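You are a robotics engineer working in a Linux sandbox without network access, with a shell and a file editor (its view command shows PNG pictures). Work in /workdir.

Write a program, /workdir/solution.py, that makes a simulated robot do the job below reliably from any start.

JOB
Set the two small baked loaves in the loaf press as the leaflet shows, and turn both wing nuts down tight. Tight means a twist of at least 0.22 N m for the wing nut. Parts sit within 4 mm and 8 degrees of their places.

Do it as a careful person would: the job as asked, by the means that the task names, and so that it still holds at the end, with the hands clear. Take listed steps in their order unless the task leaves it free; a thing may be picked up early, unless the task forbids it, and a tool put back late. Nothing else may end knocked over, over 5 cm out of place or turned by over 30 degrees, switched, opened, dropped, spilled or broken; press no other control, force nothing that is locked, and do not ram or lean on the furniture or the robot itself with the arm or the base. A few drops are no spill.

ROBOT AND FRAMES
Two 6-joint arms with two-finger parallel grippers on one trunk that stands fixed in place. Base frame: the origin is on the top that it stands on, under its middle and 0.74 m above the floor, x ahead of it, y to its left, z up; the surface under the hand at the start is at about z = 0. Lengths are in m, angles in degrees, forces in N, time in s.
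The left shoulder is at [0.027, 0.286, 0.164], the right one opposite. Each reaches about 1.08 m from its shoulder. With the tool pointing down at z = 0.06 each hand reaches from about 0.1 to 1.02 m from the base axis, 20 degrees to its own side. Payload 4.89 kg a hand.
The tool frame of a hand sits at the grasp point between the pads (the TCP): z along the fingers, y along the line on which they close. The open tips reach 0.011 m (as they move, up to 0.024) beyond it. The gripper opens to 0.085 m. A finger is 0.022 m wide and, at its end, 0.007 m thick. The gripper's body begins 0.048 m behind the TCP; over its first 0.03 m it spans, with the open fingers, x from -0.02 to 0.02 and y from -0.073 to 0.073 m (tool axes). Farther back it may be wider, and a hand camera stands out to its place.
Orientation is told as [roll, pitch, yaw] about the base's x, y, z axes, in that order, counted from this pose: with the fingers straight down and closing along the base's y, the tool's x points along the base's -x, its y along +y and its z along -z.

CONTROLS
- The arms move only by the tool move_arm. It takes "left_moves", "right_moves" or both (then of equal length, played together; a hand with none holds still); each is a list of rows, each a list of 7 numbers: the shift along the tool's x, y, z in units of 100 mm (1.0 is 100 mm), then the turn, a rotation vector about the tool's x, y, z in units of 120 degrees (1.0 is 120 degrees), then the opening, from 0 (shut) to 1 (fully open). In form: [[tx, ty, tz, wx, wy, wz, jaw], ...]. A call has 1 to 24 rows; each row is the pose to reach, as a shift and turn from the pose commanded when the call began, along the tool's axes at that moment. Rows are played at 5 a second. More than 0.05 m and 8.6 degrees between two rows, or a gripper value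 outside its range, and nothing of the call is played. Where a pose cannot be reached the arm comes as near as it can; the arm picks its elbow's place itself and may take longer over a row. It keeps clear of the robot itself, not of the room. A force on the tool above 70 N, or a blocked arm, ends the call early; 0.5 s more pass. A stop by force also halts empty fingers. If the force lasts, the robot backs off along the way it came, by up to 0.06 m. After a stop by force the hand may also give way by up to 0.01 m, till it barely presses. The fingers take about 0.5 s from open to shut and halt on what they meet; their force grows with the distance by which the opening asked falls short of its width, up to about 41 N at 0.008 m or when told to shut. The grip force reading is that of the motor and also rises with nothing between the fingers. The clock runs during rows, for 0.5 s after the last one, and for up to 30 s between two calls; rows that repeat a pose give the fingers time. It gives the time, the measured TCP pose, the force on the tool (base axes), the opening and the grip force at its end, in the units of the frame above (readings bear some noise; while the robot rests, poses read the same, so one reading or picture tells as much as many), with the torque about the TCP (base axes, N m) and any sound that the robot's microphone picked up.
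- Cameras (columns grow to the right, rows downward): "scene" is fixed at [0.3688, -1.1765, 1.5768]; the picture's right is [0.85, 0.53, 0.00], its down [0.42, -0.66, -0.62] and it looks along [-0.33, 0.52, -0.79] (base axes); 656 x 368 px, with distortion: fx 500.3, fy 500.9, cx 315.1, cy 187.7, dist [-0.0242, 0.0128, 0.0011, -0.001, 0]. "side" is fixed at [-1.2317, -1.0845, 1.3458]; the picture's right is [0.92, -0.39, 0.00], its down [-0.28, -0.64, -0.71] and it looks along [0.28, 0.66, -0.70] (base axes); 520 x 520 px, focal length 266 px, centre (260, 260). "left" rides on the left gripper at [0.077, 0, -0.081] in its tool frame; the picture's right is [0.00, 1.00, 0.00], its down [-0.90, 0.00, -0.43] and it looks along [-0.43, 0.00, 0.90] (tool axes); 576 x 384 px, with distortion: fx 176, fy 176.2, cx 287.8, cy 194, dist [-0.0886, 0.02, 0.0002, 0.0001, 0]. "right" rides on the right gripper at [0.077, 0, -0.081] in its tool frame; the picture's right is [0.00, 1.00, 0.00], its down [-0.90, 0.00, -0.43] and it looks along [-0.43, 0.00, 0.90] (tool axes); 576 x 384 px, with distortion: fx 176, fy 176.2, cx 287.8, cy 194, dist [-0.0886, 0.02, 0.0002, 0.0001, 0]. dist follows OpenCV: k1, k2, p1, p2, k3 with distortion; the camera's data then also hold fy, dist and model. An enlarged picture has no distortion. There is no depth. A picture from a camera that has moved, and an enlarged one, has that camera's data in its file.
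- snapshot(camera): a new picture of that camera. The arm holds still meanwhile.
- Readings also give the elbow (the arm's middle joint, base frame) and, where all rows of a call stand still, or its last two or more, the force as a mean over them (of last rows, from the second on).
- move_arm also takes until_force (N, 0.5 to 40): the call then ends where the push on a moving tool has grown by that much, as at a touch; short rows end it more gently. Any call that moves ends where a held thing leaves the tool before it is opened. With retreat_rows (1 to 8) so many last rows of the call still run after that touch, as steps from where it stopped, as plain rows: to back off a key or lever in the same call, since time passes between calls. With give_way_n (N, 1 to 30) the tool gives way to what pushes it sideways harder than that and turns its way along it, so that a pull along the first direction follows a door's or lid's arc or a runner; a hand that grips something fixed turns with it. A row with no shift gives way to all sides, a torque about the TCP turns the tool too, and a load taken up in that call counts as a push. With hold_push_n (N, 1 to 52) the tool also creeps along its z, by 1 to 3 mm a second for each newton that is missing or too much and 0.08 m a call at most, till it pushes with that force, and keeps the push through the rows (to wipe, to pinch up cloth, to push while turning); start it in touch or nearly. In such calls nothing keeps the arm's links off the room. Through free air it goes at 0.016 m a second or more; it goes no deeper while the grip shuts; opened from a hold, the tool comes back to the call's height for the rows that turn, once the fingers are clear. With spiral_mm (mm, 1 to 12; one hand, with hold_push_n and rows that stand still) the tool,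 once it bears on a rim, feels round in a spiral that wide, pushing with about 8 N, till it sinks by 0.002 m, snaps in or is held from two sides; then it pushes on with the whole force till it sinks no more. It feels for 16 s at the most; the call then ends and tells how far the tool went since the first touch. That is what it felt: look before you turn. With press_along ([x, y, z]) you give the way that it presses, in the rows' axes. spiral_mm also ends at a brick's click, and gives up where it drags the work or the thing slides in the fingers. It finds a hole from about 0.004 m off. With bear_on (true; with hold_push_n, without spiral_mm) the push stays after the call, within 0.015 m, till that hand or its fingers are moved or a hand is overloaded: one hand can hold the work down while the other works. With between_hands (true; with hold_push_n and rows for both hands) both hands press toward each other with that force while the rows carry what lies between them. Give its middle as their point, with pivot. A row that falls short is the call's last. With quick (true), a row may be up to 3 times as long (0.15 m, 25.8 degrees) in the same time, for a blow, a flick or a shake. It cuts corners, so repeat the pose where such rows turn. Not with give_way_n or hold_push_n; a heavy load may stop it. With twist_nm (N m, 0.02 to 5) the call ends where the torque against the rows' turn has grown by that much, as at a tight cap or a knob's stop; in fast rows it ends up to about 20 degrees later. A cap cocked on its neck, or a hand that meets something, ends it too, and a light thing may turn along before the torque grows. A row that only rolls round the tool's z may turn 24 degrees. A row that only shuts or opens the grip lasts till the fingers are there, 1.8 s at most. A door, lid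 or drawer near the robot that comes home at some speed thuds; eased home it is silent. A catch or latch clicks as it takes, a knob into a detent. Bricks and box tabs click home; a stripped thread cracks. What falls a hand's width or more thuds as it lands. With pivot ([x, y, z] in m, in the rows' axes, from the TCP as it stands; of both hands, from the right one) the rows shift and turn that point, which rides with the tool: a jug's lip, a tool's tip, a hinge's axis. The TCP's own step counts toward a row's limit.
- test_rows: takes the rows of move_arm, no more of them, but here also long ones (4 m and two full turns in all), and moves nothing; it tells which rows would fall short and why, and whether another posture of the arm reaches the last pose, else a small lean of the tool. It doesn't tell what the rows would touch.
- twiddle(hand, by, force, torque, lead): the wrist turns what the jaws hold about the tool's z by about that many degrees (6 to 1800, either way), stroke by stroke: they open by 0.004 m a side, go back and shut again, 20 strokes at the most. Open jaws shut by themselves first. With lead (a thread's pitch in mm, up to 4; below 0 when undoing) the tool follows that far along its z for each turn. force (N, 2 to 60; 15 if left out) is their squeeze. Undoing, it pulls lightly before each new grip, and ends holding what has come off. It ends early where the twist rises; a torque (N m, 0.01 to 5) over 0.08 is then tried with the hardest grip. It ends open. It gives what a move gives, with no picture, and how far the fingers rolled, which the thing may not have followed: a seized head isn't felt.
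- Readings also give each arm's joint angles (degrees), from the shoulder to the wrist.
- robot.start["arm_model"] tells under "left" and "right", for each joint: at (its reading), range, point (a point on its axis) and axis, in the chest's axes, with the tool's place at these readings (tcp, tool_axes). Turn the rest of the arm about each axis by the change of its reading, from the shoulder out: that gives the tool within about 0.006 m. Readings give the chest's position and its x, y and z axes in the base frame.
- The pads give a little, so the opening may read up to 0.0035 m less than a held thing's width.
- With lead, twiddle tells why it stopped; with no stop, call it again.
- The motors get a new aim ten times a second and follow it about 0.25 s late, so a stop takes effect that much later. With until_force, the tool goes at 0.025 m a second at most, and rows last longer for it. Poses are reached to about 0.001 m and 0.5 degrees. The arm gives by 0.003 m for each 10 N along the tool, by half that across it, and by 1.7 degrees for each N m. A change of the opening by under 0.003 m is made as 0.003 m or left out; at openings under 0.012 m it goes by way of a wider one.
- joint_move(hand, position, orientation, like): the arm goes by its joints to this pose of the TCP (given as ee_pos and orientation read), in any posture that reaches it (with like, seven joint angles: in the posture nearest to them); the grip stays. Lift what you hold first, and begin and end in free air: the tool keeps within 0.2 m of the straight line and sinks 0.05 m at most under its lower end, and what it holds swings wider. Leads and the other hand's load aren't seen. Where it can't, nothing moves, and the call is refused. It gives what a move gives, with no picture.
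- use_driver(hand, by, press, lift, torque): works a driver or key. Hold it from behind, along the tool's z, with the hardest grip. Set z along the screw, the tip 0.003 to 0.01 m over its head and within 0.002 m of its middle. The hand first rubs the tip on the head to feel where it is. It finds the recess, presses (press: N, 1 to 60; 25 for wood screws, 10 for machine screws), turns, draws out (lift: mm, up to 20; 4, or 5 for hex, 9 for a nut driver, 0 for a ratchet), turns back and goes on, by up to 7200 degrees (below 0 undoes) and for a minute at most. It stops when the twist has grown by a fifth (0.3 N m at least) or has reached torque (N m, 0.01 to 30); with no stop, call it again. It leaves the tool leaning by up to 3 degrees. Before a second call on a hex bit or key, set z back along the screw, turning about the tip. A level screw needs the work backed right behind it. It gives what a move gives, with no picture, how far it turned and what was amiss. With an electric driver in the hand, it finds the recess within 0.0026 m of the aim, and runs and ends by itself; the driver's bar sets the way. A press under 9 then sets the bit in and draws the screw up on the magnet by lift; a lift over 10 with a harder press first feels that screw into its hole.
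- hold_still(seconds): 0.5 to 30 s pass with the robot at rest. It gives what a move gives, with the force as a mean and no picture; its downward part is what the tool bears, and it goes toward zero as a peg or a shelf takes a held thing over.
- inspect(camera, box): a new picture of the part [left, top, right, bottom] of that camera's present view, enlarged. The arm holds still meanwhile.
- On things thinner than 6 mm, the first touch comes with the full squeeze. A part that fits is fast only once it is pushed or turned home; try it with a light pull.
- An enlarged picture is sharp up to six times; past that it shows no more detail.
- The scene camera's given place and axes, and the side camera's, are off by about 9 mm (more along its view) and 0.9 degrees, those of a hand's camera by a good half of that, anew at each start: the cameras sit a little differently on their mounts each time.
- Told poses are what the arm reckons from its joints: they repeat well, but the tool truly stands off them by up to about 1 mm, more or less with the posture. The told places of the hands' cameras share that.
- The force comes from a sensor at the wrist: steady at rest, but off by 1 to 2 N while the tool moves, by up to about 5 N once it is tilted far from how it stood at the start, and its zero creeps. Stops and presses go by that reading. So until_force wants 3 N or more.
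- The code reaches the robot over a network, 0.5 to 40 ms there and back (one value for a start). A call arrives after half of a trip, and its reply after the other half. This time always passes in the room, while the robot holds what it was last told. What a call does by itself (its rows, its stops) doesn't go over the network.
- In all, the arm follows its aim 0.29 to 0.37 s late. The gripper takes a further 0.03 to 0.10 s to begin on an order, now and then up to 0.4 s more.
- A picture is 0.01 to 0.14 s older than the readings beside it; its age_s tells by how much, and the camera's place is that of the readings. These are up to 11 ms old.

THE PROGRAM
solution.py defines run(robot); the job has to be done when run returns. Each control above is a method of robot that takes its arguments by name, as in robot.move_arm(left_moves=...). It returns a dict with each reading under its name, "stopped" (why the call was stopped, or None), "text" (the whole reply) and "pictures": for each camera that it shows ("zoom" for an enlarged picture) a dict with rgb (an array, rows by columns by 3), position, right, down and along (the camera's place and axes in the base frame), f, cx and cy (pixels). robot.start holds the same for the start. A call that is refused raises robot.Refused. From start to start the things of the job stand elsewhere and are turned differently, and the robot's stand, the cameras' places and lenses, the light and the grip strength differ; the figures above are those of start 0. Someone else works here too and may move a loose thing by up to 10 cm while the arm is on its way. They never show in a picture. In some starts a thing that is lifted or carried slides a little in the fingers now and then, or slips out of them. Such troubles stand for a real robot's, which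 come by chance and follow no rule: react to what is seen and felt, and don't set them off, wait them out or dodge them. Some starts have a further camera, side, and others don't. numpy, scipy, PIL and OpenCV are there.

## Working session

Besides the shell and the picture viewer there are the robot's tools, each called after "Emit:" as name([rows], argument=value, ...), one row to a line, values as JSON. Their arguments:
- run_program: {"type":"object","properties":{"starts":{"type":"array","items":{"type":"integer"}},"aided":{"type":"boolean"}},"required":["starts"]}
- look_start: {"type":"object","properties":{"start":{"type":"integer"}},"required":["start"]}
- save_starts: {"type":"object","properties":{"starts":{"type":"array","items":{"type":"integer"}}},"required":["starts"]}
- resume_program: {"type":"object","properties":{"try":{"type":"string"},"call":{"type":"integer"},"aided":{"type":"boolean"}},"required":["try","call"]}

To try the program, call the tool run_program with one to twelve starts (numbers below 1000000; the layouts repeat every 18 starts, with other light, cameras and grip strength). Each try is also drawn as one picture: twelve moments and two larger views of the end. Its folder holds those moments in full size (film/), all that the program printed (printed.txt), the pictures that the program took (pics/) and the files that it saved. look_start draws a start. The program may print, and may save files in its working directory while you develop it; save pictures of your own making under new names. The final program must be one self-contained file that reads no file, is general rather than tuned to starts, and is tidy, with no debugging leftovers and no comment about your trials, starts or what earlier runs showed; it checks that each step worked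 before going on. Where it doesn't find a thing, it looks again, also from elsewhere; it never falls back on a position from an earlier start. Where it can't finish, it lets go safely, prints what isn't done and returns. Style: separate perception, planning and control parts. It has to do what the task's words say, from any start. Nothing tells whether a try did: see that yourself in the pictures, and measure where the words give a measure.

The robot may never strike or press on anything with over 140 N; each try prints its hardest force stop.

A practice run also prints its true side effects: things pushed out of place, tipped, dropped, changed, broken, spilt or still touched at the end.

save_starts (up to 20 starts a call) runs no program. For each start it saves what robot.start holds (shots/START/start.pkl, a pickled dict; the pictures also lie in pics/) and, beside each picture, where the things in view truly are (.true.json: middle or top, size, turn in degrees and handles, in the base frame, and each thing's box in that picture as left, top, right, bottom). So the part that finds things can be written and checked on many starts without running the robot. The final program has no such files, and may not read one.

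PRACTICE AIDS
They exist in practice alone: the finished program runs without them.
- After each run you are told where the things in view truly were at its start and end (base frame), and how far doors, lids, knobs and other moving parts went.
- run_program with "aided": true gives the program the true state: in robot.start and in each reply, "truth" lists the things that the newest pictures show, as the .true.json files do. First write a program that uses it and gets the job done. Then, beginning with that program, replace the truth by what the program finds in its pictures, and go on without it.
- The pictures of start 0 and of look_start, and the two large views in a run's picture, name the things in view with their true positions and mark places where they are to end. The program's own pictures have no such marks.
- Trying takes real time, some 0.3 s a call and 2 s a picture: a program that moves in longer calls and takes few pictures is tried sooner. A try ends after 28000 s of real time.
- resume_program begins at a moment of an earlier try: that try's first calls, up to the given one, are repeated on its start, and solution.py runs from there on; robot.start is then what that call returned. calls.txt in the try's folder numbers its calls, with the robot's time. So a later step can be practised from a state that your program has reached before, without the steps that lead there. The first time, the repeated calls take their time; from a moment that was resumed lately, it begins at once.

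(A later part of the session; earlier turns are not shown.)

```bash
cd /workdir; cat src/x_job.py src/u_surveyor.py
```

```text
# ======================================================================================
# The job
# ======================================================================================

class Unfinished(Exception):
    """A step of the job cannot be done."""


class Job:
    ROUNDS = 18

    def __init__(self, robot):
        start = robot.start
        chest = pose(np.array(start["chest axes"]).T, start["chest position"])
        kinematics = {hand: Kinematics(start["arm_model"][hand], chest) for hand in HANDS}
        self.arms = Arms(robot)
        self.scene = Scene([arm.points[0] for arm in kinematics.values()])
        self.planner = Planner(Router(kinematics, self.scene))
        self.mover = Mover(self.arms, self.planner.router)
        self.surveyor = Surveyor(self.mover, {hand: HandCamera(self.arms, hand) for hand in HANDS}, self.scene)
        self.handler = Handler(self.mover, self.surveyor, self.planner)
        self.doubts = collections.Counter()
        self.seats = {}

    def persist(self, step, done):
        """Repeats a step until it is done, and sets things in order after each setback."""
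        setbacks, shaken, reason = 0, False, "it gets no further"
        for _ in range(self.ROUNDS):
            try:
                if shaken:
                    self._recover(look_round=setbacks % 3 == 0)
                    shaken = False
                if not done():
                    step()
            except Setback as setback:
                setbacks, shaken, reason = setbacks + 1, True, setback
                print(f"Setback: {setback}.")
            if done() and not shaken:
                return
        raise Unfinished(reason)

    def _recover(self, look_round):
        self.handler.withdraw()
        if self.surveyor.calibrated:
            if look_round:
                self.surveyor.refresh()
            if self.scene.base.lost:
                self.surveyor.search(self.scene.base)
            if self.mover.load:
                self.handler.unload()

    def carry_out(self, transfers):
        """Carries out the first of the transfers for which there are ways. Tells whether there was one."""
        transfer = next(filter(self.mover.rehearses, transfers), None)
        if transfer:
            self.doubts[transfer.thing, transfer.hand, id(transfer.grip)] += 1
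            self.handler.pick(transfer)
            self.handler.place(transfer.seat, transfer.grip, transfer.place)
        return transfer is not None

    def _steady_base(self):
        base = self.scene.base
        if base.lost:
            self.surveyor.search(base)
        if not self.planner.base_is_steady(base) and self.carry_out(itertools.islice(self.planner.steadyings(base), Planner.CHOICES)):
            self.handler.refit(base)
        base.placed = True

    def _fill_one(self, seats):
        empty = [seat for seat in seats if seat.thing is None]
        loose = [thing for thing in self.scene.of_kind(empty[0].kind) if not thing.placed]
        for thing in loose:
            if thing.lost:
                near = [seat for seat in empty if thing.pose is not None and np.hypot(*(seat.pose[:3, 3] - thing.middle)[:2]) < 0.04]
                if any(self.handler.look_into(seat, thing) for seat in near):
                    return
                self.surveyor.search(thing)

        def cost(transfer):
            doubts = self.doubts[transfer.thing, transfer.hand, id(transfer.grip)]
            return transfer.cost + 0.5 * doubts + 0.2 * (transfer.hand != self.handler.hand)

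        if not self.carry_out(self.planner.choices(loose, empty, cost)):
            raise Setback(f"no hand can take a {loose[0].kind.name} where it lies")

    def fill(self, seats):
        """Puts a part into each of the seats."""
        self.seats[seats[0].kind.name] = seats
        self.persist(lambda: self._fill_one(seats), lambda: all(seat.thing for seat in seats))

    def placed(self, kind):
        return [seat.thing for seat in self.seats[kind.name]]

    def fasten(self):
        """Runs both nuts down before either is tightened, so that the bar comes down evenly."""
        nuts = [Screwing(self.handler, seat) for seat in self.seats[NUT.name]]
        for nut in nuts:
            self.persist(nut.step, lambda: nut.seated)
        for nut in nuts:
            self.persist(nut.step, lambda: nut.tight)

    def steps(self):
        """The leaflet's steps in their order, each with its name."""
        base, sides = self.scene.base, (-1, 1)
        return [
            ("finding the parts", lambda: self.persist(self.surveyor.survey, lambda: self.surveyor.calibrated)),
            ("setting the base level", lambda: self.persist(self._steady_base, lambda: base.placed)),
            ("the moulds", lambda: self.fill([mould_seat(base, side) for side in sides])),
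            ("the loaves", lambda: self.fill([loaf_seat(mould) for mould in self.placed(MOULD)])),
            ("the pressing plates", lambda: self.fill([plate_seat(mould) for mould in self.placed(MOULD)])),
            ("the spacers", lambda: self.fill([spacer_seat(plate) for plate in self.placed(PLATE)])),
            ("the bar", lambda: self.fill([bar_seat(base)])),
            ("the washers", lambda: self.fill([washer_seat(base, side) for side in sides])),
            ("the wing nuts", lambda: self.fill([nut_seat(base, side) for side in sides])),
            ("tightening the wing nuts", self.fasten),
        ]

    def _empty_hand(self):
        if self.mover.load:
            self.mover.load.transfer = None
            self.handler.unload()

    def clear_hands(self):
        """Puts down whatever is held, and takes both hands up out of the way."""
        for step in (self.handler.withdraw, self._empty_hand, *(functools.partial(self.mover.park, hand) for hand in HANDS)):
            try:
                step()
            except Setback as setback:
                print(f"While clearing the hands: {setback}.")


def run(robot):
    job = Job(robot)
    steps = job.steps()
    try:
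        while steps:
            steps[0][1]()
            steps.pop(0)
        print("The loaves are in the press, and both wing nuts are tight.")
    except Unfinished as reason:
        print(f"Not done, because {reason}: {', '.join(name for name, _ in steps)}.")
    job.clear_hands()


def vantage(camera, point, yaw, lean, length):
    """The tool pose that sets a hand's camera at a distance from a point."""
    axes = turn(EZ, yaw) @ turn(EY, lean) @ DOWN
    return moved(axes, point - transform(axes, camera.mount[:3, 3] + length * EZ))


class Surveyor:
    """Moves the hand cameras about to calibrate them and to find things."""
    OVERLOOKS = {"left": ((0.46, 0.23), (0.26, 0.29)), "right": ((0.46, -0.18), (0.26, -0.25))}
    HALVES = {"left": (-0.04, 0.54), "right": (-0.5, 0.1)}
    SIDES = {"left": 1, "right": -1}
    CALIBRATION_SIGHTS = ((90, 10), (20, 30), (-20, -25), (-90, 25))  # yaw and lean
    GOOD_CALIBRATION = 0.5
    HEIGHTS = (0.4, 0.36, 0.43)

    def __init__(self, mover, cameras, scene):
        self.mover, self.cameras, self.scene = mover, cameras, scene
        self.heights = itertools.cycle(self.HEIGHTS)
        self.calibrated = False

    def look(self, hand, points, tiles=1):
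        view = self.cameras[hand].look_at(points, tiles)
        if self.scene.leaflet is not None:
            view.add_screen(LEAFLET_SHAPE, self.scene.leaflet)
        return view

    def _look_past_load(self, hand, points):
        view, load = self.look(hand, points, tiles=2), self.mover.load
        if load and load.hand == hand:
            view.add_screen(load.thing.kind.shape, view.tool @ load.in_hand)
        return view

    def overlook(self):
        """For each hand, views of its half of the table, from another height than the last time."""
        views, height = {}, next(self.heights)
        for hand, spots in self.OVERLOOKS.items():
            corners = np.array([(x, y, 0.02) for x in Scene.REGION[:2] for y in self.HALVES[hand]])
            views[hand] = []
            for x, y in spots:
                self.mover.travel(hand, shift(x, y, height) @ turn(EZ, -90 * self.SIDES[hand]) @ DOWN)
                views[hand].append(self._look_past_load(hand, corners))
            self.mover.park(hand)
        return views

    def survey(self):
        """Finds the board, calibrates both cameras on the bar, and then finds all the parts."""
        self.scene.leaflet = None
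        by_hand = self.overlook()
        views = by_hand["left"] + by_hand["right"]
        for hand in HANDS:
            self.cameras[hand].green = board_hue(by_hand[hand])
            for view in by_hand[hand]:
                view.green = self.cameras[hand].green
        self._find_furniture(views)
        bar = self._finder(views, Scene.REGION).rough_pose(BAR)
        if bar is None:
            raise Setback("the bar is not in sight")
        for hand in HANDS:
            self._calibrate(hand, bar, by_hand[hand])
        self._find_furniture(views)
        for view in views:
            view.add_screen(LEAFLET_SHAPE, self.scene.leaflet)
        self._find_lost(self.scene.things, views, Scene.REGION)
        self.scene.pegs = [PEG_SOLID.at(shift(*washer.middle[:2])) for washer in self.scene.of_kind(WASHER) if not washer.lost]
        self.calibrated = True

    def _find_furniture(self, views):
        board = find_board(views, Scene.REGION)
        if board is None:
            raise Setback("the board is not in sight")
        self.scene.board, self.scene.leaflet = board, find_leaflet(views, board)

    def _finder(self, views, region):
        for view in views:
            view.blockers = []
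        return Finder(views, self.scene.ground(), region, self.scene.bodies())

    def _find_lost(self, things, views, region):
        for kind in KINDS:
            wanted = [thing for thing in things if thing.kind is kind and thing.lost and (kind is BASE or not thing.placed)]
            for T in self._finder(views, region).find(kind, len(wanted)):
                nearest = min((thing for thing in wanted if thing.lost), key=lambda thing: thing.pose is not None and distance(thing.pose, T))
                self.scene.record(nearest, T)

    def _calibrate(self, hand, bar, overlooks):
        camera, middle = self.cameras[hand], transform(bar, BAR.middle)
        around = transform(bar, block(310, 90, 0, 14))
        self.mover.park(other(hand))
        views = []
        for yaw, lean in self.CALIBRATION_SIGHTS:
            self.stand_over(hand, middle, self.SIDES[hand] * yaw, lean, 0.26)
            views.append(self.look(hand, around))
        hold, best = belief([0.01, 0.01, 0.1 * MM], [0.05, 0.05, 3]), (None, 0.0)
        for offset in [0 * EX] + [7 * MM * sign * axis for axis in (EX, EY, EZ) for sign in (-1, 1)]:
            found = calibrated_mount(camera.told_mount, moved(camera.told_mount, offset), views + overlooks, BAR.shape, bar, hold)
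            best = max(best, found, key=lambda entry: entry[1])
        if best[1] < self.GOOD_CALIBRATION:
            raise Setback(f"the {hand} camera's views do not agree")
        camera.mount = best[0]
        for view in overlooks:
            view.remount(camera.mount)

    def stand_over(self, hand, point, yaw, lean, length):
        """Brings a camera as near to a wanted vantage as the room allows."""
        reach = self.mover.router.reach(hand, floor=self.scene.unknown_height())
        for swerve, share, extra in itertools.product((0, 30, -30, 180), (1, 0.6, 0), (0, 0.02, 0.04, 0.07)):
            T = vantage(self.cameras[hand], point, yaw + swerve, share * lean, length + extra)
            if reach.check(T[None], self.mover.arms.opening[hand])[1][0] > 8 * MM and self.mover.way(hand, T):
                return self.mover.travel(hand, T)
        raise Setback("there is no room to look from")

    def search(self, thing):
        """Looks for a lost part: round where it was last seen, and then over the whole table."""
        if thing.pose is not None:
            place, reach = thing.middle, 0.12 + thing.kind.radius
            hand = HANDS[bool(place[1] < self.scene.board[1, 3])]
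            region = (place[0] - reach, place[0] + reach, place[1] - reach, place[1] + reach)
            corners = np.array([(x, y, 0.02) for x in region[:2] for y in region[2:]])
            middle = np.array([np.clip(place[0], 0.27, 0.45), np.clip(place[1], -0.3, 0.33), 0.02])
            self.mover.park(other(hand))
            views = []
            for yaw, lean in ((-90 * self.SIDES[hand], 10), (0, -12)):
                self.stand_over(hand, middle, yaw, lean, 0.33)
                views.append(self._look_past_load(hand, corners))
            self._find_lost([thing], views, region)
        if thing.lost:
            self.refresh()
        if thing.lost:
            raise Setback(f"a {thing.kind.name} is not to be found")

    def refresh(self):
        """Looks over the whole table and finds all the loose parts anew."""
        for hand in HANDS:
            self.mover.park(hand)
        views = sum(self.overlook().values(), [])
        held = self.mover.load and self.mover.load.thing
        loose = [thing for thing in self.scene.things if thing is not held and not thing.placed]
        for thing in loose:
            self.scene.lose(thing)
        self._find_lost([self.scene.base] + loose, views, Scene.REGION)
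```

```bash
cd /workdir; cat src/l_grips.py src/n_room.py src/o_paths.py src/p_planner.py
```

```text
# ======================================================================================
# Planning: how each part is held, and where it belongs
# ======================================================================================

def finger_reach(gap):
    """How far the finger tips stand beyond the TCP at an opening."""
    return np.sqrt(0.0575 ** 2 - (gap / 2 - 0.0057) ** 2) - 0.033


@dataclass
class Grip:
    tool: np.ndarray  # the pose of the tool in the part's frame
    width: float
    cost: float = 0.0
    fallen: float = None  # for a grip whose finger tips graze the floor: the tilt of the part that it suits

    @property
    def lowest(self):
        """The height of the shut finger tips' lowest corner in the part's frame."""
        reach = finger_reach(self.width)
        return transform(self.tool, [(x, y * self.width, reach) for x in (-11 * MM, 11 * MM) for y in (-0.5, 0.5)])[:, 2].min()


def grips(width, height, inset, leans, across=(90,), along=0, cost=0.0):
    """Grips whose finger tips reach an inset past a point of the part, with the camera on either side.

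    The jaws close at the angles `across` to the part's length, and the tool leans about that line.
    """
    tips = shift(z=inset * MM - finger_reach(width * MM))
    return [Grip(shift(along * MM, 0, height * MM) @ turn(EZ, way - 90) @ turn(EY, lean) @ DOWN @ turn(EZ, side) @ tips,
                 width * MM, cost + 0.3 * (side > 0 and lean > 0))
            for way in across for lean in leans for side in (0, 180)]


def grazing_grips(tilt, height, lean, cost):
    """Tip-to-tip grips of a fallen wing nut, which reach down to the floor because a wing's tip lies on it.

    The nut is widest at the given height over the floor; that place comes near the fingers' lowest corners.
    """
    tip = turn(EX, tilt)
    corner = transform(tip, 16.8 * MM * EZ) - MM * np.array([0, max(11 - lean / 2.4, 4.5), height])
    level = shift(*corner) @ turn(EX, lean) @ shift(y=11 * MM) @ turn(EX, -lean)
    return [Grip(inverse(tip) @ level @ grip.tool, grip.width, grip.cost, tilt) for grip in grips(42, 0, 0, [lean], (0,), cost=cost)]


GRIPS = {
    "base": grips(66, 20, 1.7, [0]),
    "mould": grips(57.5, 43, 10, [0, 15, 30]) + grips(57.5, 43, 10, [0, 15, 30], along=20, cost=0.6),
    "loaf": grips(47, 33, 8, [0]) + grips(47, 33, 8, [15, 30], cost=0.5),
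    "plate": grips(16, 22, 8, [0, 20, 35], across=(90,)) + grips(16, 22, 8, [0, 20, 35], across=(0, 30, 60, 120, 150), cost=0.3),
    "spacer": grips(32, 20, 8, [0, 15, 30, 45, 60, 75, 90]),
    "bar": grips(32, 8, 5, [0], along=-20)[:1] + grips(32, 8, 5, [0, 15, 30], cost=1.0),
    "washer": grips(24, 2, 4.5, [0]) + grips(24, 2, 1.7, [0], cost=1.0) + grips(24, 2, 3.5, [15], cost=1.0),
    "wing nut": (grips(42, 16.8, 10.8, [0], across=(0,)) + grips(42, 16.8, 8, [20, 35], across=(0,))
                 + grazing_grips(90, 8.5, 0, 0.0) + grazing_grips(90, 8.5, 12, 3.0)
                 + grazing_grips(124, 4.2, 20, 0.0) + grazing_grips(124, 4.2, 34, 1.5)),
}
SCREWING_GRIP = GRIPS["wing nut"][0]           # by the tips of the wings
FORK_GRIP = grips(21, 16.8, 6.7, [0])[0]       # loosely astride the wings, which then bear on the fingers' edges


@dataclass(eq=False)
class Seat:
    """The place of a part on the part that carries it. Heights count up from that place."""
    kind: Kind
    host: Thing
    offset: np.ndarray
    entry: float                    # the height at which the part first meets its guide
    release: float = 0.0            # the height at which it is let go
    finger_floor: float = -np.inf   # the height below which the finger tips find no room
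    firm: bool = True               # whether it may be pressed into place
    any_turn: bool = False          # whether the part's turn about its own z is of no matter
    rough: bool = False             # whether the part is just to be got out of the hand
    ways: np.ndarray = None         # its allowed poses there, if not the upright ones
    thing: Thing = None             # the part that has been put there

    @property
    def pose(self):
        return self.offset if self.host is None else self.host.pose @ self.offset

    @property
    def variants(self):
        """All the poses, in the seat's frame, in which the part is rightly placed."""
        if self.ways is not None:
            return self.ways
        if self.any_turn and not self.kind.is_round:
            return np.array([turn(EZ, yaw) for yaw in range(0, 360, 15)])
        return self.kind.symmetries

    def release_height(self, grip):
        return max(self.release, self.finger_floor - grip.lowest)


def mould_seat(base, side):
    return Seat(MOULD, base, shift(side * SEAT_X * MM, 0, SEAT_Z * MM), entry=4 * MM)


def loaf_seat(mould):
    return Seat(LOAF, mould, shift(z=3 * MM), entry=51 * MM, finger_floor=53 * MM, firm=False)


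def plate_seat(mould):
    return Seat(PLATE, mould, shift(z=43 * MM), entry=11 * MM, release=2 * MM, firm=False)


def spacer_seat(plate):
    return Seat(SPACER, plate, shift(z=8 * MM), entry=21 * MM, release=2.5 * MM, firm=False, any_turn=True)


def bar_seat(base):
    return Seat(BAR, base, shift(z=SHOULDER_Z * MM), entry=(STUD_TOP_Z - SHOULDER_Z) * MM)


def washer_seat(base, side):
    return Seat(WASHER, base, shift(side * STUD_X * MM, 0, 114 * MM), entry=(STUD_TOP_Z - 114) * MM, finger_floor=1.5 * MM, any_turn=True)


def nut_seat(base, side):
    """Where a wing nut rests on the first thread of a stud, before it is turned."""
    return Seat(NUT, base, shift(side * STUD_X * MM, 0, 125 * MM), entry=(STUD_TOP_Z - 125) * MM, release=1.5 * MM, any_turn=True)


@functools.lru_cache(256)
def hand_balls(gap):
    """Balls that fill the gripper at an opening, in the tool frame: those of its body, then the fingers'."""
    y, z = gap / 2 / MM, finger_reach(gap) / MM
    body = [(0, 0, -120, 42), (0, 0, -155, 41), (0, 0, -190, 41), (0, 0, -225, 44), (0, 0, -260, 46),
            (80, 0, -99, 20), (52, 0, -115, 13), (-42, 0, -96, 18), (-42, 0, -112, 18),
            (0, 9, -68, 21), (0, -9, -68, 21), (0, 24, -88, 21), (0, -24, -88, 21)]
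    finger = [(x, y + 3.5, z - back, 3.7) for x in (-7.5, 0, 7.5) for back in (3.7, 10, 17, 25, 33)]
    finger += [(x, y + out, z, 0) for x in (-10.5, 10.5) for out in (0, 7)]
    finger += [(0, y + 7, z - back, 7) for back in (13, 24, 35)]
    for x in (-1, 1):
        finger += list(string_of_balls((5 * x, y + 25, z - 51), (5 * x, 61, -85), 10, 4))
        finger += list(string_of_balls((11 * x, y + 9, z - 46), (11 * x, 13, -77), 9, 4))
    return MM * np.array(body), MM * np.vstack([finger, np.array(finger) * [1, -1, 1, 1]])


class Room:
    """The solids and balls that a moving arm has to keep clear of."""
    FAR = 0.03

    def __init__(self, solids, balls):
        self.solids, self.balls = solids, balls

    def clearance(self, centres, radii, floor=0.0):
        """For each row of balls, its least distance from anything in the room, up to FAR."""
        gaps = np.minimum(centres[..., 2] - radii - floor, self.FAR)
        low, high = centres.min((0, 1)) - radii.max() - self.FAR, centres.max((0, 1)) + radii.max() + self.FAR
        radii = np.broadcast_to(radii, gaps.shape)
        for solid in self.solids:
            if (solid.low < high).all() and (solid.high > low).all():
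                near = centres[..., 2] - radii < solid.high[2] + self.FAR
                gaps[near] = np.minimum(gaps[near], solid.distances(centres[near]) - radii[near])
        for ball in self.balls:
            if (ball[:3] - ball[3] < high).all() and (ball[:3] + ball[3] > low).all():
                gaps = np.minimum(gaps, np.linalg.norm(centres - ball[:3], axis=-1) - ball[3] - radii)
        return gaps.min(1)


def placed_balls(poses, balls):
    return np.einsum("nij,mj->nmi", poses[:, :3, :3], balls[:, :3]) + poses[:, None, :3, 3]


def ball_gaps(centres, radii, other_centres, other_radii):
    """Row by row, the least distance between two sets of balls."""
    squares = (centres ** 2).sum(-1)[:, :, None] + (other_centres ** 2).sum(-1)[:, None] - 2 * centres @ other_centres.swapaxes(1, 2)
    return (np.sqrt(np.abs(squares)) - radii[:, None] - other_radii).min((1, 2))


@functools.lru_cache(1)
def open_hand_balls():
    """A few balls that fill the fully open hand: those of the gripper, then those of the wrist behind it."""
    body, fingers = hand_balls(FULL_OPENING)
    balls = np.vstack([body, fingers[fingers[:, 3] > 5 * MM]])
    return balls[balls[:, 2] > -0.14], balls[balls[:, 2] <= -0.14]


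class Reach:
    """Tells where one arm can go in a room."""
    ARM_MARGIN, BODY_MARGIN = 16 * MM, 2 * MM
    SELF_MARGIN = 26 * MM  # the robot will not bring its own parts any nearer to each other
    BLOCKED = -2 * MM

    def __init__(self, kinematics, room, floor):
        self.kinematics, self.room = kinematics, room
        self.floor = floor  # the height that the hand and its load have to stay above

    def check(self, poses, gap, load=None):
        """Joint angles and clearances of a stack of tool poses; the clearance is -1 where out of reach."""
        angles, reached = self.kinematics.solve(poses)
        clearance = np.where(reached, Room.FAR, -1.0)
        body, fingers = hand_balls(round(gap, 3))
        for balls in (fingers, body + [0, 0, 0, self.BODY_MARGIN], load):
            alive = clearance > self.BLOCKED
            if balls is not None and alive.any():
                gaps = self.room.clearance(placed_balls(poses[alive], balls), balls[:, 3], self.floor)
                clearance[alive] = np.minimum(clearance[alive], gaps)
        alive = clearance > self.BLOCKED
        if alive.any():
            clearance[alive] = np.minimum(clearance[alive], self._arm_clearance(angles[alive], poses[alive], load))
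        return angles, clearance

    def _arm_clearance(self, angles, poses, load):
        """How far the arm's links stay from the room, from each other and from the hand and its load."""
        arm = self.kinematics
        link, centres, radii = arm.link_of_ball, arm.link_centres(angles), arm.balls[:, 3]
        gripper, wrist = open_hand_balls()
        pairs = [(placed_balls(poses, gripper), gripper[:, 3] + self.SELF_MARGIN, link < 4),
                 (placed_balls(poses, wrist), wrist[:, 3] + self.SELF_MARGIN, link < 2),
                 (centres[:, link > 2], radii[link > 2] + self.SELF_MARGIN + 8 * MM, link < 2)]
        if load is not None:
            pairs.append((placed_balls(poses, load[::4]), load[::4, 3] + self.ARM_MARGIN, link < 4))
        gaps = [ball_gaps(places, sizes, centres[:, near], radii[near]) for places, sizes, near in pairs]
        return np.min(gaps + [self.room.clearance(centres[:, link > 0], radii[link > 0] + self.ARM_MARGIN)], 0)


def arm_balls(kinematics, angles):
    """Balls that the other arm has to keep out of, in the base frame."""
    hand = np.vstack(open_hand_balls())
    centres = np.vstack([kinematics.link_centres(angles)[0], placed_balls(kinematics.poses(angles), hand)[0]])
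    return np.c_[centres, np.r_[kinematics.balls[:, 3], hand[:, 3]] + Reach.SELF_MARGIN]


def load_balls(kind, in_hand):
    """Points all over a held part, in the tool frame."""
    _, kept = np.unique(np.round(kind.skin / (8 * MM)), axis=0, return_index=True)
    return np.c_[transform(in_hand, kind.skin[kept]), np.full(len(kept), 2 * MM)]


def eased(rows):
    """Shares of a way, row by row, that start and end at half speed."""
    steps = np.ones(int(np.ceil(max(rows, 1))) + 1)
    steps[[0, -1]] = 0.5
    return np.cumsum(steps) / steps.sum()


def straight(A, B, step=ROW_STEP):
    return list(blend(A, B, eased(max(distance(A, B) / step, turn_between(A, B) / ROW_TURN))))


def by_joints(kinematics, first, last):
    """Rows of tool poses along the way on which all joints turn evenly."""
    probe = kinematics.poses(np.linspace(first, last, 13))
    rate = max(max(distance(A, B) / ROW_STEP, turn_between(A, B) / ROW_TURN) for A, B in zip(probe, probe[1:]))
    return list(kinematics.poses(first + (last - first) * eased(12 * rate)[:, None]))


def thinned(path, count):
    """At most count poses of a path, evenly spread and ending with its last."""
    return [path[i] for i in np.unique(np.linspace(len(path) - 1, 0, count, endpoint=False).round().astype(int))]


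def nearest_on_path(path, T):
    """The pose on a path of rows that is nearest to T."""
    best = []
    for A, B in zip(path, path[1:]):
        way, offset = (difference(end, A) * [1, 1, 1, 0.1, 0.1, 0.1] for end in (B, T))
        share = np.clip(offset @ way / max(way @ way, 1e-12), 0, 1)
        best.append((np.linalg.norm(offset - share * way), blend(A, B, [share])[0]))
    return min(best, key=lambda entry: entry[0])[1]


PARKED = {"left": shift(0.3, 0.26, 0.56) @ turn(EZ, -90) @ DOWN, "right": shift(0.3, -0.26, 0.56) @ turn(EZ, 90) @ DOWN}


class Router:
    """Plans collision-free ways for one arm at a time."""
    WANTED, LEAST = 14 * MM, 3 * MM
    LIFTS = (0.0, 0.02, 0.05, 0.08, 0.12, 0.18, 0.26)

    def __init__(self, kinematics, scene):
        self.kinematics, self.scene = kinematics, scene

    def angles(self, hand, T):
        return self.kinematics[hand].solve(T[None])[0][0]

    def reach(self, hand, without=(), floor=0.0, other_pose=None):
        """The reach of a hand while the other one is at a pose, or parked."""
        idle = other(hand)
        balls = arm_balls(self.kinematics[idle], self.angles(idle, PARKED[idle] if other_pose is None else other_pose))
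        return Reach(self.kinematics[hand], Room(self.scene.solids(without), balls), floor)

    def routes(self, hand, poses, target, gap, load=None):
        """Rows that take a hand up, across and down to the target, for each free way; the better ones first."""
        arm, start = self.kinematics[hand], poses[hand]
        held, points = (None, None) if load is None else (load.thing, load.balls)
        floor = 0.0 if held is self.scene.base else self.scene.unknown_height()
        low, high = (self.reach(hand, [held], level, poses[other(hand)]) for level in (0.0, floor))
        balls = np.vstack(hand_balls(round(gap, 3)) + (() if load is None else (points,)))
        lowest = (placed_balls(np.array([start, target]), balls)[..., 2] - balls[:, 3]).min(1)
        upright_need = max(-0.05, min(self.LEAST, low.check(np.array([start, target]), gap, points)[1].min() - 2 * MM))
        narrow = []
        for detour, lift in itertools.product((False, True), self.LIFTS):
            first, last = (moved(T, EZ * max(0.0, floor + self.WANTED + 2 * MM + lift - z)) for T, z in zip((start, target), lowest))
            upright = np.vstack([blend(start, first, np.linspace(0, 1, 12)), blend(last, target, np.linspace(0, 1, 12))])
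            if low.check(upright, gap, points)[1].min() < upright_need:
                continue
            stations = [self.angles(hand, T) for T in (first, last)]
            if detour:
                open_air = self.angles(hand, shift(0.4, PARKED[hand][1, 3], 0.25 + lift) @ DOWN)
                stations.insert(1, np.r_[open_air[:5], (stations[0][5] + stations[1][5]) / 2])
            legs = [by_joints(arm, *ends) for ends in zip(stations, stations[1:])]
            across = np.vstack([np.linspace(a, b, 4 * len(leg)) for a, b, leg in zip(stations, stations[1:], legs)])
            clearance = high.check(arm.poses(across), gap, points)[1]
            at_ends = min(clearance[0], clearance[-1]) - MM
            legs = [straight(start, first)] * (distance(start, first) > MM) + legs
            legs += [straight(last, target)] * (distance(last, target) > MM)
            path = [T for leg in legs for T in leg + leg[-1:]]
            if clearance.min() > min(self.WANTED, max(2 * self.LEAST, at_ends)):
                yield path
            elif clearance.min() > min(self.LEAST, max(at_ends, Reach.BLOCKED)):
                narrow.append((clearance.min(), path))
        yield from (path for _, path in sorted(narrow, key=lambda entry: -entry[0]))


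@dataclass
class Load:
    """A part in a hand."""
    hand: str
    thing: Thing
    in_hand: np.ndarray  # its pose in the tool frame
    width: float
    transfer: "Transfer" = None  # the one that it was taken for, while it is worth another try

    @property
    def balls(self):
        return load_balls(self.thing.kind, self.in_hand)


@dataclass
class Stance:
    """Where a hand takes or leaves a part, and the way up from there."""
    cost: float
    tool: np.ndarray
    variant: np.ndarray
    rise: np.ndarray
    opening: float

    @property
    def up(self):
        return unit(self.rise)

    @property
    def above(self):
        return moved(self.tool, self.rise)


@dataclass
class Transfer:
    thing: Thing
    seat: Seat
    hand: str
    grip: Grip
    pick: Stance
    place: Stance

    @property
    def cost(self):
        return self.grip.cost + self.pick.cost + self.place.cost

    @property
    def handy(self):
        """Whether the hand has room and a good view at the seat."""
        return self.grip.fallen is None and self.place.cost < 3


class Planner:
    """Chooses the hand, the grip and the poses with which a part gets to its seat."""
    PICK_RISE, FIRST_LIFT, PLACE_RISE = 0.07, 0.02, 0.025
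    SPARES = ((14 * MM, 0.0), (7 * MM, 1.5))  # how much wider the jaws may open, at what cost
    RELEASE_SPARE = 9 * MM
    CHOICES = 12

    def __init__(self, router):
        self.router, self.scene = router, router.scene

    def _best_stance(self, reach, grip, frame, variants, spare, rise, up=None):
        """The handiest way to hold a part whose pose is any of the variants within a frame, or None."""
        tools = frame @ variants @ grip.tool
        usable = (tools[:, 2, 2] < 0.2) & (np.abs(tools[:, 2, 1]) < 0.6)
        if not usable.any():
            return None
        variants, tools = variants[usable], tools[usable]
        ups = unit(EZ - tools[:, 2:3, 1] * tools[:, :3, 1]) if up is None else np.tile(up, (len(tools), 1))
        costs = (np.degrees(np.arccos(np.clip(-tools[:, 2, 2], -1, 1))) / 40) ** 2
        costs += np.abs(tools[:, 1, 3] - reach.kinematics.points[0, 1]) ** 2
        tightest = np.full(len(tools), Room.FAR)
        opening = min(grip.width + spare, FULL_OPENING)
        for height, gap in ((0, grip.width), (0, opening), (10 * MM, opening), (0.5 * rise, opening), (rise, opening)):
            alive = np.flatnonzero(np.isfinite(costs))
            if len(alive) == 0:
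                return None
            poses = tools[alive]
            poses[:, :3, 3] += height * ups[alive]
            angles, clearance = reach.check(poses, gap)
            costs[alive] += 0.15 * ((angles[:, 4] - 90) / 60) ** 4 + 0.1 * (angles[:, 5] / 165) ** 8
            costs[alive[clearance < (1.5 * MM if height else -MM)]] = np.inf
            if height:
                tightest[alive] = np.minimum(tightest[alive], clearance)
        costs += 3 * np.clip(1 - tightest / (10 * MM), 0, 1) ** 2
        k = costs.argmin()
        return Stance(costs[k], tools[k], variants[k], rise * ups[k], opening) if np.isfinite(costs[k]) else None

    def as_gripped(self, kind, T, grip):
        """A part's pose as the fingers go by it: a fallen wing nut counts as lying on the floor with its wings level."""
        if grip.fallen is None:
            return T
        axes, middle = turn(EZ, heading(T[:3, 2]) + 90) @ turn(EX, grip.fallen), transform(T, kind.middle)
        return self.scene.ground().resting(kind, shift(*middle) @ axes @ shift(*-kind.middle))[0][0]

    def taking(self, reach, kind, T, grip):
        """The best stance for taking a part that rests at a pose, or None."""
        tilt = angle(T[:3, 2], EZ)
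        if kind is NUT and abs(tilt - (grip.fallen or 0)) > (45 if grip.fallen is None else 17):
            return None
        for spare, cost in self.SPARES:
            stance = self._best_stance(reach, grip, self.as_gripped(kind, T, grip), kind.symmetries, spare, self.PICK_RISE)
            if stance:
                stance.cost += cost
                return stance
        return None

    def leaving(self, reach, seat, grip):
        """The best stance for leaving a part at a seat."""
        release = seat.release_height(grip)
        return self._best_stance(reach, grip, seat.pose @ shift(z=release), seat.variants, self.RELEASE_SPARE,
                                 seat.entry - release + self.PLACE_RISE, seat.pose[:3, 2])

    def transfers(self, thing, seats, without=()):
        """All the ways of bringing a part straight to one of the seats, the best first."""
        found = []
        for hand in HANDS:
            reach = self.router.reach(hand, [thing, *without])
            for grip in GRIPS[thing.kind.name]:
                pick = self.taking(reach, thing.kind, thing.pose, grip)
                for seat in seats if pick else ():
                    place = self.leaving(reach, seat, grip)
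                    if place:
                        found.append(Transfer(thing, seat, hand, grip, pick, place))
        return sorted(found, key=lambda transfer: transfer.cost)

    def spots(self, thing, rest, yaws, room):
        """Seats on the board with room round them for a part, the nearest to its present place first."""
        kind, half = thing.kind, BOARD_SOLID.half
        grid = np.array([(x, y, 2 * half[2]) for x in np.arange(-half[0], half[0], 0.01) for y in np.arange(-half[1], half[1], 0.01)])
        solids, found = self.scene.bodies([thing]) + self.scene.pegs, []
        for yaw in yaws:
            lying = kind.lying(rest, yaw)
            points = load_balls(kind, lying)[:, :3]
            lying, points = moved(lying, -EZ * points[:, 2].min()), points[points[:, 2] < points[:, 2].min() + 0.03][::3]
            cells = grid[(np.abs(grid[:, :2]) + np.abs(points[:, :2]).max(0) < half[:2] + 0.1 * kind.radius).all(1)]
            outlines = transform(self.scene.board, cells[:, None] + points * [1, 1, 0] + 0.005 * EZ)
            gaps = np.min([solid.distances(outlines.reshape(-1, 3)) for solid in solids], 0).reshape(outlines.shape[:2]).min(1)
            turned = min(turn_between(self.scene.board @ lying @ symmetry, thing.pose) for symmetry in kind.symmetries)
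            costs = np.linalg.norm(transform(self.scene.board, cells) - thing.middle, axis=1) / 0.1 + turned / 60
            costs += 4 * np.clip(1 - gaps / room, 0, 1) ** 2
            found += [(costs[k], cells[k], lying) for k in np.argsort(costs)[:40:10] if gaps[k] > 6 * MM]
        return [Seat(kind, None, self.scene.board @ shift(*cell), entry=0.0, release=0.5 * MM, any_turn=kind.is_round or kind is NUT,
                     ways=lying @ kind.symmetries) for _, cell, lying in sorted(found, key=lambda entry: entry[0])]

    def dumps(self, thing):
        """Seats on the board at which a part may just be got out of the hand."""
        for rest in thing.kind.landings:
            for spot in self.spots(thing, rest, np.arange(0, max(rest.period, 1), 30), 0.06)[:24]:
                spot.rough = True
                yield spot

    def base_is_steady(self, base):
        """Whether the base lies level, with its studs over what carries it."""
        studs = transform(base.pose, [(side * STUD_X * MM, 0, 0) for side in (-1, 1)] + [(0, side * 0.03, 0) for side in (-1, 1)])
        return bool(np.abs(self.scene.ground().heights(studs) - studs[:, 2]).max() < 2.5 * MM)

    def steadyings(self, base):
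        """Transfers of the base to level places close by."""
        for seat in self.spots(base, BASE.rests[0], np.arange(0, 180, 7.5), 0.035)[:30]:
            yield from (transfer for transfer in self.transfers(base, [seat])[:2] if transfer.cost < 3)

    def stagings(self, thing, seats):
        """Pairs of transfers that bring a part to a free spot, and from there to one of the seats."""
        kind, found = thing.kind, []
        for rest in kind.landings:
            spots = self.spots(thing, rest, np.arange(0, max(rest.period, 1), 45), 0.09)[:32]
            for first in sorted(self.transfers(thing, spots), key=lambda first: first.cost + 0.03 * spots.index(first.seat))[:8]:
                staged = Thing(kind, kind.landed(first.seat.pose @ first.place.variant))
                found += [(first, second) for second in self.transfers(staged, seats, [thing])[:1]]
        return found

    def choices(self, things, seats, cost):
        """Transfers that get one of the parts on towards one of the seats. Those that end handily there come first."""
        straight_ones = sorted((transfer for thing in things for transfer in self.transfers(thing, seats)), key=cost)
        yield from [transfer for transfer in straight_ones if transfer.handy][:self.CHOICES]
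        staged = sorted((pair for thing in things for pair in self.stagings(thing, seats)), key=lambda pair: cost(pair[0]) + 2 * pair[1].cost)
        yield from [first for first, second in staged if second.handy][:self.CHOICES]
        yield from [transfer for transfer in straight_ones if not transfer.handy][:self.CHOICES]
        yield from [first for first, second in staged if not second.handy][:self.CHOICES]

    def turnings(self, axis, grip, gap, yaws, sweep):
        """The hands and yaws from which a grip has room to turn clockwise about an axis, the best first."""
        found = []
        for hand in HANDS:
            reach = self.router.reach(hand, self.scene.of_kind(NUT))
            for first in yaws:
                tools = np.array([axis @ turn(EZ, yaw) @ grip.tool for yaw in np.linspace(first, first - sweep, 13)])
                angles, clearance = reach.check(tools, gap)
                rolls = angles[:, 5]
                if np.ptp(rolls) < sweep + 5 and clearance.min() > MM:
                    found.append((1e-5 * np.abs(rolls).max() + 0.01 * distance(axis, PARKED[hand]) - clearance.min(), hand, first))
        return [entry[1:] for entry in sorted(found)]
```

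```bash
cd /workdir; cat src/s_arms.py src/t_mover.py src/f_scene.py src/d_kinds.py
```

```text
# ======================================================================================
# Control: moving the arms and taking pictures
# ======================================================================================

class Setback(Exception):
    """Something has not worked out, and may be tried again."""


class Arms:
    """Both arms. Keeps the latest readings, and the poses and openings that were commanded."""
    ROWS_PER_CALL = 24

    def __init__(self, robot):
        self.robot, self.reading = robot, robot.start
        self.aim = {hand: self.pose(hand) for hand in HANDS}
        self.opening = {hand: min(self.gap(hand), FULL_OPENING) for hand in HANDS}

    def pose(self, hand):
        rotation = Rotation.from_euler("xyz", self.reading[f"{hand}_orientation"], degrees=True).as_matrix()
        return pose(rotation, self.reading[f"{hand}_ee_pos"]) @ DOWN

    def gap(self, hand):
        return self.reading[f"{hand}_finger_gap"]

    def squeeze(self, hand):
        return self.reading[f"{hand}_grip_force"]

    def force(self, hand):
        return np.array(self.reading[f"{hand}_contact_force"])

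    def torque(self, hand):
        return np.array(self.reading[f"{hand}_ft_torque"])

    def play(self, hand, path, **options):
        """Plays a list of tool poses. Returns why it was stopped, or None."""
        for part in np.array_split(np.arange(len(path)), -(-len(path) // self.ROWS_PER_CALL)):
            stopped = self._call(hand, [path[i] for i in part], options)
            if stopped:
                return stopped
        return None

    def can_play(self, hand, path):
        """Whether the robot itself expects to reach each of a few poses, one after the other."""
        try:
            reply = self.robot.test_rows(**self._rows(hand, path))
        except self.robot.Refused:
            return True
        return "every row is in reach" in reply["text"]

    def _call(self, hand, path, options):
        try:
            self.reading = self.robot.move_arm(**self._rows(hand, path), **options)
        except self.robot.Refused as refusal:
            raise Setback(f"the robot refused a move: {refusal}") from refusal
        stopped, now = self.reading["stopped"], self.pose(hand)
        slack = 1 if "out of reach" in self.reading["text"] else 4
        if stopped and "on the row's line" in stopped:
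            self.aim[hand] = nearest_on_path([self.aim[hand]] + path, now)
        elif stopped or "hold_push_n" in options:
            self.aim[hand] = now
        elif distance(now, path[-1]) > 3 * MM * slack or turn_between(now, path[-1]) > 1.5 * slack:
            self.aim[hand] = now
            raise Setback(f"the {hand} hand fell short of its aim")
        else:
            self.aim[hand] = path[-1]
        return stopped

    def _rows(self, hand, path):
        """The rows for a list of tool poses. Their turns count on past a half turn, as the wrist does."""
        rows, turned = [], np.zeros(3)
        for T in path:
            step = inverse(self.aim[hand]) @ T
            vector = np.degrees(rotation_vector(step))
            turned = min((vector + laps * 360 * unit(vector) for laps in (0, -1, 1)), key=lambda v: np.linalg.norm(v - turned))
            rows.append(np.r_[step[:3, 3] / 0.1, turned / 120, self.opening[hand] / FULL_OPENING].tolist())
        return {f"{hand}_moves": rows}

    def go(self, hand, target, step=0.03, **options):
        """Moves the tool straight to a pose."""
        return self.play(hand, straight(self.aim[hand], target, step), **options)

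    def set_jaws(self, hand, opening):
        self.opening[hand] = float(np.clip(opening, 0, FULL_OPENING))
        return self.play(hand, [self.aim[hand]])

    def rest(self, seconds=0.5):
        self.reading = self.robot.hold_still(seconds=seconds)

    def settle(self, hand):
        """Lets a free hand come to rest, and corrects the record of its commanded pose."""
        self.rest()
        self.aim[hand] = blend(self.aim[hand], self.pose(hand), [0.4])[0]


class HandCamera:
    """The camera on one hand, with the mount that places it on the tool."""
    SHARP_ZOOM = 6

    def __init__(self, arms, hand):
        self.arms, self.hand = arms, hand
        picture = arms.robot.start["pictures"][hand]
        self.size = np.array(picture["rgb"].shape[1::-1])
        self.lens = np.array([[picture["f"], 0, picture["cx"]], [0, picture.get("fy", picture["f"]), picture["cy"]], [0, 0, 1]])
        self.distortion = np.array(picture.get("dist", np.zeros(5)), float)
        self.mount = inverse(arms.pose(hand)) @ pose(self._told_axes(picture), picture["position"])
        self.told_mount, self.green = self.mount, np.array(PLAIN_GREEN)

    @staticmethod
    def _told_axes(picture):
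        return Rotation.from_matrix(np.array([picture["right"], picture["down"], picture["along"]]).T).as_matrix()

    def enlarge(self, middle, zoom):
        """A view of the part of the picture round a pixel."""
        half = self.size / 2 / np.clip(zoom, 1, self.SHARP_ZOOM)
        middle = np.clip(middle, half, self.size - half)
        box = np.round(np.r_[middle - half, middle + half]).astype(int).tolist()
        picture = self.arms.robot.inspect(camera=self.hand, box=box)["pictures"]["zoom"]
        tool = pose(self._told_axes(picture) @ self.told_mount[:3, :3].T, self.arms.pose(self.hand)[:3, 3])
        return View(picture["rgb"], picture["f"], (picture["cx"] - 0.5, picture["cy"] - 0.5), tool, self.mount)

    def _pixel_box(self, points, border):
        local = transform(inverse(self.arms.pose(self.hand) @ self.mount), points)
        local[:, 2] = np.maximum(local[:, 2], 0.02)
        local[:, :2] = np.clip(local[:, :2], -2 * local[:, 2:], 2 * local[:, 2:])
        pixels = cv2.projectPoints(local, np.zeros(3), np.zeros(3), self.lens, self.distortion)[0][:, 0]
        return np.clip(pixels.min(0) - border, 0, self.size), np.clip(pixels.max(0) + border, 0, self.size)

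    def look_at(self, points, tiles=1):
        """The most enlarged view that shows all the points, stitched from tiles x tiles pictures."""
        low, high = self._pixel_box(points, border=5)
        span = np.maximum(high - low, 1) / tiles
        zoom = (self.size / (span + 6 * (tiles > 1))).min()
        views = [self.enlarge(low + span * (np.array(place) + 0.5), zoom) for place in np.ndindex(tiles, tiles)]
        view = views[0] if tiles == 1 else stitched(views)
        view.green = self.green
        view.add_screen(hand_shape(round(self.arms.gap(self.hand), 3)), view.tool)
        return view


class Mover:
    """Takes one hand at a time along planned routes, with the other one out of the way."""
    ROUTES_TRIED = 6

    def __init__(self, arms, router):
        self.arms, self.router = arms, router
        self.load = None

    def _routes(self, hand, target):
        load = self.load if self.load and self.load.hand == hand else None
        gap = max(self.arms.gap(hand), self.arms.opening[hand])
        return itertools.islice(self.router.routes(hand, self.arms.aim, target, gap, load), self.ROUTES_TRIED)

    def way(self, hand, target, onward=()):
        """A route to a pose that the robot expects to manage, as it does the poses after it; or None."""
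        room = Arms.ROWS_PER_CALL - len(onward)
        return next((path for path in self._routes(hand, target) if self.arms.can_play(hand, thinned(path, room) + list(onward))), None)

    def travel(self, hand, target):
        """Goes to a pose and comes to rest there."""
        path = self.way(hand, target)
        if path is None:
            raise Setback(f"the {hand} hand finds no free way")
        stopped = self.arms.play(hand, path)
        self.arms.settle(hand)
        if stopped:
            raise Setback(f"the {hand} hand was stopped on its way")

    def park(self, hand):
        if distance(self.arms.aim[hand], PARKED[hand]) > 0.01:
            self.travel(hand, PARKED[hand])

    def rehearses(self, transfer):
        """Whether there are ways for the whole of a transfer."""
        hand, pick, place = transfer.hand, transfer.pick, transfer.place
        self.park(other(hand))
        load = Load(hand, transfer.thing, inverse(transfer.grip.tool), transfer.grip.width)
        lifted = {**self.arms.aim, hand: moved(pick.tool, Planner.FIRST_LIFT * EZ)}
        carries = itertools.islice(self.router.routes(hand, lifted, place.above, load.width, load), 2)
        return any(self.way(hand, pick.above, [pick.tool, *thinned(carry, 12), place.tool]) for carry in carries)

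    def slide(self, hand, offset, step=0.03):
        """Moves the tool straight by an offset."""
        self.arms.go(hand, moved(self.arms.aim[hand], offset), step)

    def feel(self, hand, target, force, step):
        """Moves slowly towards a pose; tells whether it met something on the way."""
        return bool(self.arms.go(hand, target, step, until_force=force))


class Scene:
    """What is known of the work place: the robot's stand, the board, the leaflet and the parts."""
    REGION = (0.05, 0.64, -0.5, 0.54)
    SURROUNDINGS = [drum_solid(100, 0, 1200),                    # the robot's mast
                    box_solid(2000, 800, 0, 200, y=1050),        # the counter to the left, with its things
                    box_solid(400, 3000, 0, 1200, x=1050)]       # the wall ahead
    LOOSE_HEIGHT, PRESS_HEIGHT, LEAFLET_HEIGHT = 0.075, 0.17, 0.28

    def __init__(self, feet):
        self.fixtures = self.SURROUNDINGS + [drum_solid(165, 0, 55).at(shift(*foot[:2])) for foot in feet]
        self.board = self.leaflet = None
        self.pegs = []  # those of the board, on which the washers lie
        self.things = [Thing(kind, lost=True) for kind in KINDS for _ in range(kind.count)]
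        self.base = self.of_kind(BASE)[0]

    def of_kind(self, kind):
        return [thing for thing in self.things if thing.kind is kind]

    def known(self, without=()):
        return [thing for thing in self.things if not thing.lost and thing not in without]

    def unknown_height(self):
        """The height under which things may stand that are not where they are thought to be."""
        return self.LEAFLET_HEIGHT if self.leaflet is None else self.PRESS_HEIGHT if self.base.lost else self.LOOSE_HEIGHT

    def bodies(self, without=()):
        """The solids of all that stands on the table and on the board."""
        leaflet = [] if self.leaflet is None else [LEAFLET_SOLID.at(self.leaflet)]
        return self.fixtures + leaflet + [solid for thing in self.known(without) for solid in thing.solids()]

    def solids(self, without=()):
        return self.bodies(without) + self.pegs + ([] if self.board is None else [BOARD_SOLID.at(self.board)])

    def ground(self):
        return Ground([BOARD_SOLID.at(self.board)])

    def fitted(self, thing, views, guess, reach, hold):
        """A fit of a part's pose that leaves out the edges which other parts hide."""
        for view in views:
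            view.blockers = [(near.kind.walls or near.kind.shape, near.pose) for near in self.known([thing])
                             if distance(near.pose, guess) < near.kind.radius + thing.kind.radius + 0.1]
        fit = fit_shape(thing.kind.shape, guess, views, reach, hold)
        if thing.kind.is_round:
            fit.pose = unspun(fit.pose, guess)
        return fit

    def lose(self, thing):
        """Marks a part as one to be searched for. What has been placed on the base is lost along with it."""
        for other_thing in self.things:
            other_thing.lost |= other_thing is thing or (thing is self.base and other_thing.placed)

    def record(self, thing, T):
        """Notes where a part has been found. What has been placed on the base has moved along with it."""
        if thing is self.base and thing.pose is not None:
            T = min(T @ BASE.symmetries, key=lambda variant: turn_between(variant, thing.pose))
            for rider in self.things:
                if rider.placed and rider is not thing:
                    rider.pose, rider.lost = T @ inverse(thing.pose) @ rider.pose, False
        thing.pose, thing.lost = T, False


def box_solid(length, width, bottom, top, x=0.0, y=0.0, radius=0.0):
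    return Solid(shift(x * MM, y * MM, (bottom + top) / 2 * MM), MM * np.array([length, width, top - bottom]) / 2, radius * MM)


def drum_solid(diameter, bottom, top, x=0.0):
    return box_solid(diameter, diameter, bottom, top, x, radius=diameter / 2)


@dataclass
class Rest:
    """A way in which a part can lie on a level floor."""
    tip: np.ndarray         # its turn from upright
    period: float           # the turn about the vertical that brings it to the same look
    usual: bool = True
    rolls: bool = False     # whether it may also have rolled about its own z
    raised: float = 0.0     # the height of a holder under it


@dataclass
class Kind:
    name: str
    count: int
    material: str
    shape: Shape
    solids: list
    rests: list
    turns: int              # how many turns about its z leave it looking the same
    least_score: float      # a right fit to a close view scores more than this
    flips: bool = False     # whether it is the same upside down
    yaw_step: float = 15.0  # how finely its turn has to be guessed before a fit
    walls: Shape = None     # what hides other things, if it is hollow
    teeters: float = 0.0    # a tilt from which it falls upright, for standing it up with a less steep hand

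    def __post_init__(self):
        corners = self.shape.corners
        self.middle = (corners.min(0) + corners.max(0)) / 2
        self.radius = np.linalg.norm(corners - self.middle, axis=1).max()
        self.skin = np.vstack([corners, self.shape.samples[:, :3]])
        flips = [np.eye(4), shift(z=2 * self.middle[2]) @ turn(EX, 180)][:1 + self.flips]
        self.symmetries = np.array([turn(EZ, 360 * k / self.turns) @ flip for flip in flips for k in range(self.turns)])

    @property
    def is_round(self):
        return self.turns > 2

    @property
    def landings(self):
        """The ways in which it may be let go on a level floor."""
        return [rest for rest in self.rests if rest.usual and not rest.raised] + [Rest(turn(EX, self.teeters), 360)] * (self.teeters > 0)

    def landed(self, T):
        """The pose in which it comes to rest when it is let go on a level floor."""
        if not 5 < angle(T[:3, 2], EZ) < self.teeters + 10:
            return T
        points = transform(T, self.skin)
        pivot = points[points[:, 2].argmin()]
        return shift(*pivot) @ aligning(T[:3, 2], EZ) @ shift(*-pivot) @ T

    def lying(self, rest, yaw):
        """Its pose in a rest with its middle at the origin."""
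        return turn(EZ, yaw) @ rest.tip @ shift(*-self.middle)


UPRIGHT = np.eye(4)
BASE = Kind("base", 1, "blue", base_shape(),
            [box_solid(290, 100, 0, 22)] + [drum_solid(*size, x) for x in (-STUD_X, STUD_X)
                                            for size in ((15, 18, SHOULDER_Z), (8, SHOULDER_Z, STUD_TOP_Z))],
            [Rest(UPRIGHT, 180)], turns=2, least_score=0.38, yaw_step=3)
BAR = Kind("bar", 1, "wood", bar_shape(), [box_solid(284, 32, 0, 14)],
           [Rest(UPRIGHT, 180), Rest(turn(EX, 90), 180, usual=False)], turns=2, least_score=0.55, flips=True, yaw_step=2)
MOULD = Kind("mould", 2, "grey", mould_shape(),
             [box_solid(91.5, 2.5, 0, 54, y=y) for y in (-27.5, 27.5)]
             + [box_solid(2.5, 57.5, 0, 54, x=x) for x in (-44.5, 44.5)] + [box_solid(91.5, 57.5, 0, 3)],
             [Rest(UPRIGHT, 180), Rest(turn(EX, 90), 360, usual=False), Rest(turn(EY, 90), 360, usual=False),
              Rest(turn(EX, 180), 180, usual=False)], turns=2, least_score=0.38, yaw_step=7.5, walls=mould_walls())
PLATE = Kind("plate", 2, "grey", plate_shape(), [box_solid(83, 49, 0, 8), drum_solid(16, 8, 29)],
             [Rest(UPRIGHT, 180), Rest(turn(EX, 131), 360, usual=False), Rest(turn(EY, 149), 360, usual=False)],
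             turns=2, least_score=0.4, yaw_step=7.5)
LOAF = Kind("loaf", 2, "crust", Shape(3 * MM).add_solid(block(81, 47, 0, 40, inset=5.5), 5.5 * MM, creases=False),
            [box_solid(82, 48, 0, 40, radius=5)],
            [Rest(UPRIGHT, 180), Rest(turn(EX, 90), 180, usual=False), Rest(turn(EY, 90), 180, usual=False)],
            turns=2, least_score=0.33, flips=True, yaw_step=7.5)
SPACER = Kind("spacer", 2, "wood", tube_shape(32, 17.3, 30, 2.5 * MM), [drum_solid(32, 0, 30)],
              [Rest(UPRIGHT, 0), Rest(turn(EX, 90), 180, rolls=True)], turns=24, least_score=0.5, flips=True, yaw_step=22.5)
WASHER = Kind("washer", 2, "grey", tube_shape(24, 8.8, 4, 2 * MM), [drum_solid(24, 0, 4)],
              [Rest(UPRIGHT, 0, raised=8 * MM), Rest(UPRIGHT, 0)], turns=24, least_score=0.5, flips=True)
NUT = Kind("wing nut", 2, "grey", nut_shape(), [drum_solid(17, 0, 12), box_solid(42, 3.7, 4, 21)],
           [Rest(UPRIGHT, 180), Rest(turn(EX, 90), 360, rolls=True), Rest(turn(EX, 124), 360, usual=False)],
           turns=2, least_score=0.52, yaw_step=20, teeters=26)
KINDS = (BASE, BAR, MOULD, PLATE, LOAF, SPACER, WASHER, NUT)

BOARD_SHAPE = Shape(12 * MM).add_solid(block(680, 310, 0, 12, inset=1), 1 * MM, creases=False)
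BOARD_SOLID = box_solid(680, 310, 0, 12)
PEG_SOLID = drum_solid(13, 12, 25)
LEAFLET_SHAPE = Shape(12 * MM).add_solid(block(420, 326, -0.5, 0.5, y=163), creases=False)
LEAFLET_SOLID = box_solid(424, 332, -150, 4, y=163)
LEAFLET_BEHIND_BOARD = shift(y=0.164) @ turn(EX, 54)


@dataclass(eq=False)
class Thing:
    kind: Kind
    pose: np.ndarray = None  # where it is, or was last seen
    lost: bool = False
    placed: bool = False

    @property
    def middle(self):
        return transform(self.pose, self.kind.middle)

    def resting_belief(self):
        """How far a closer look may correct the pose of the part where it rests."""
        upright, lying = abs(self.pose[2, 2]) > 0.9995, abs(self.pose[2, 2]) < 0.03
        if upright or lying:
            return resting_belief(self.pose, True, lying and any(rest.rolls for rest in self.kind.rests), 3 * MM)
        return belief([3 * MM, 3 * MM, 0.4 * MM], [1.5, 1.5, 5])

    def solids(self, margin=0.0):
        return [solid.at(self.pose, margin) for solid in self.kind.solids]
```

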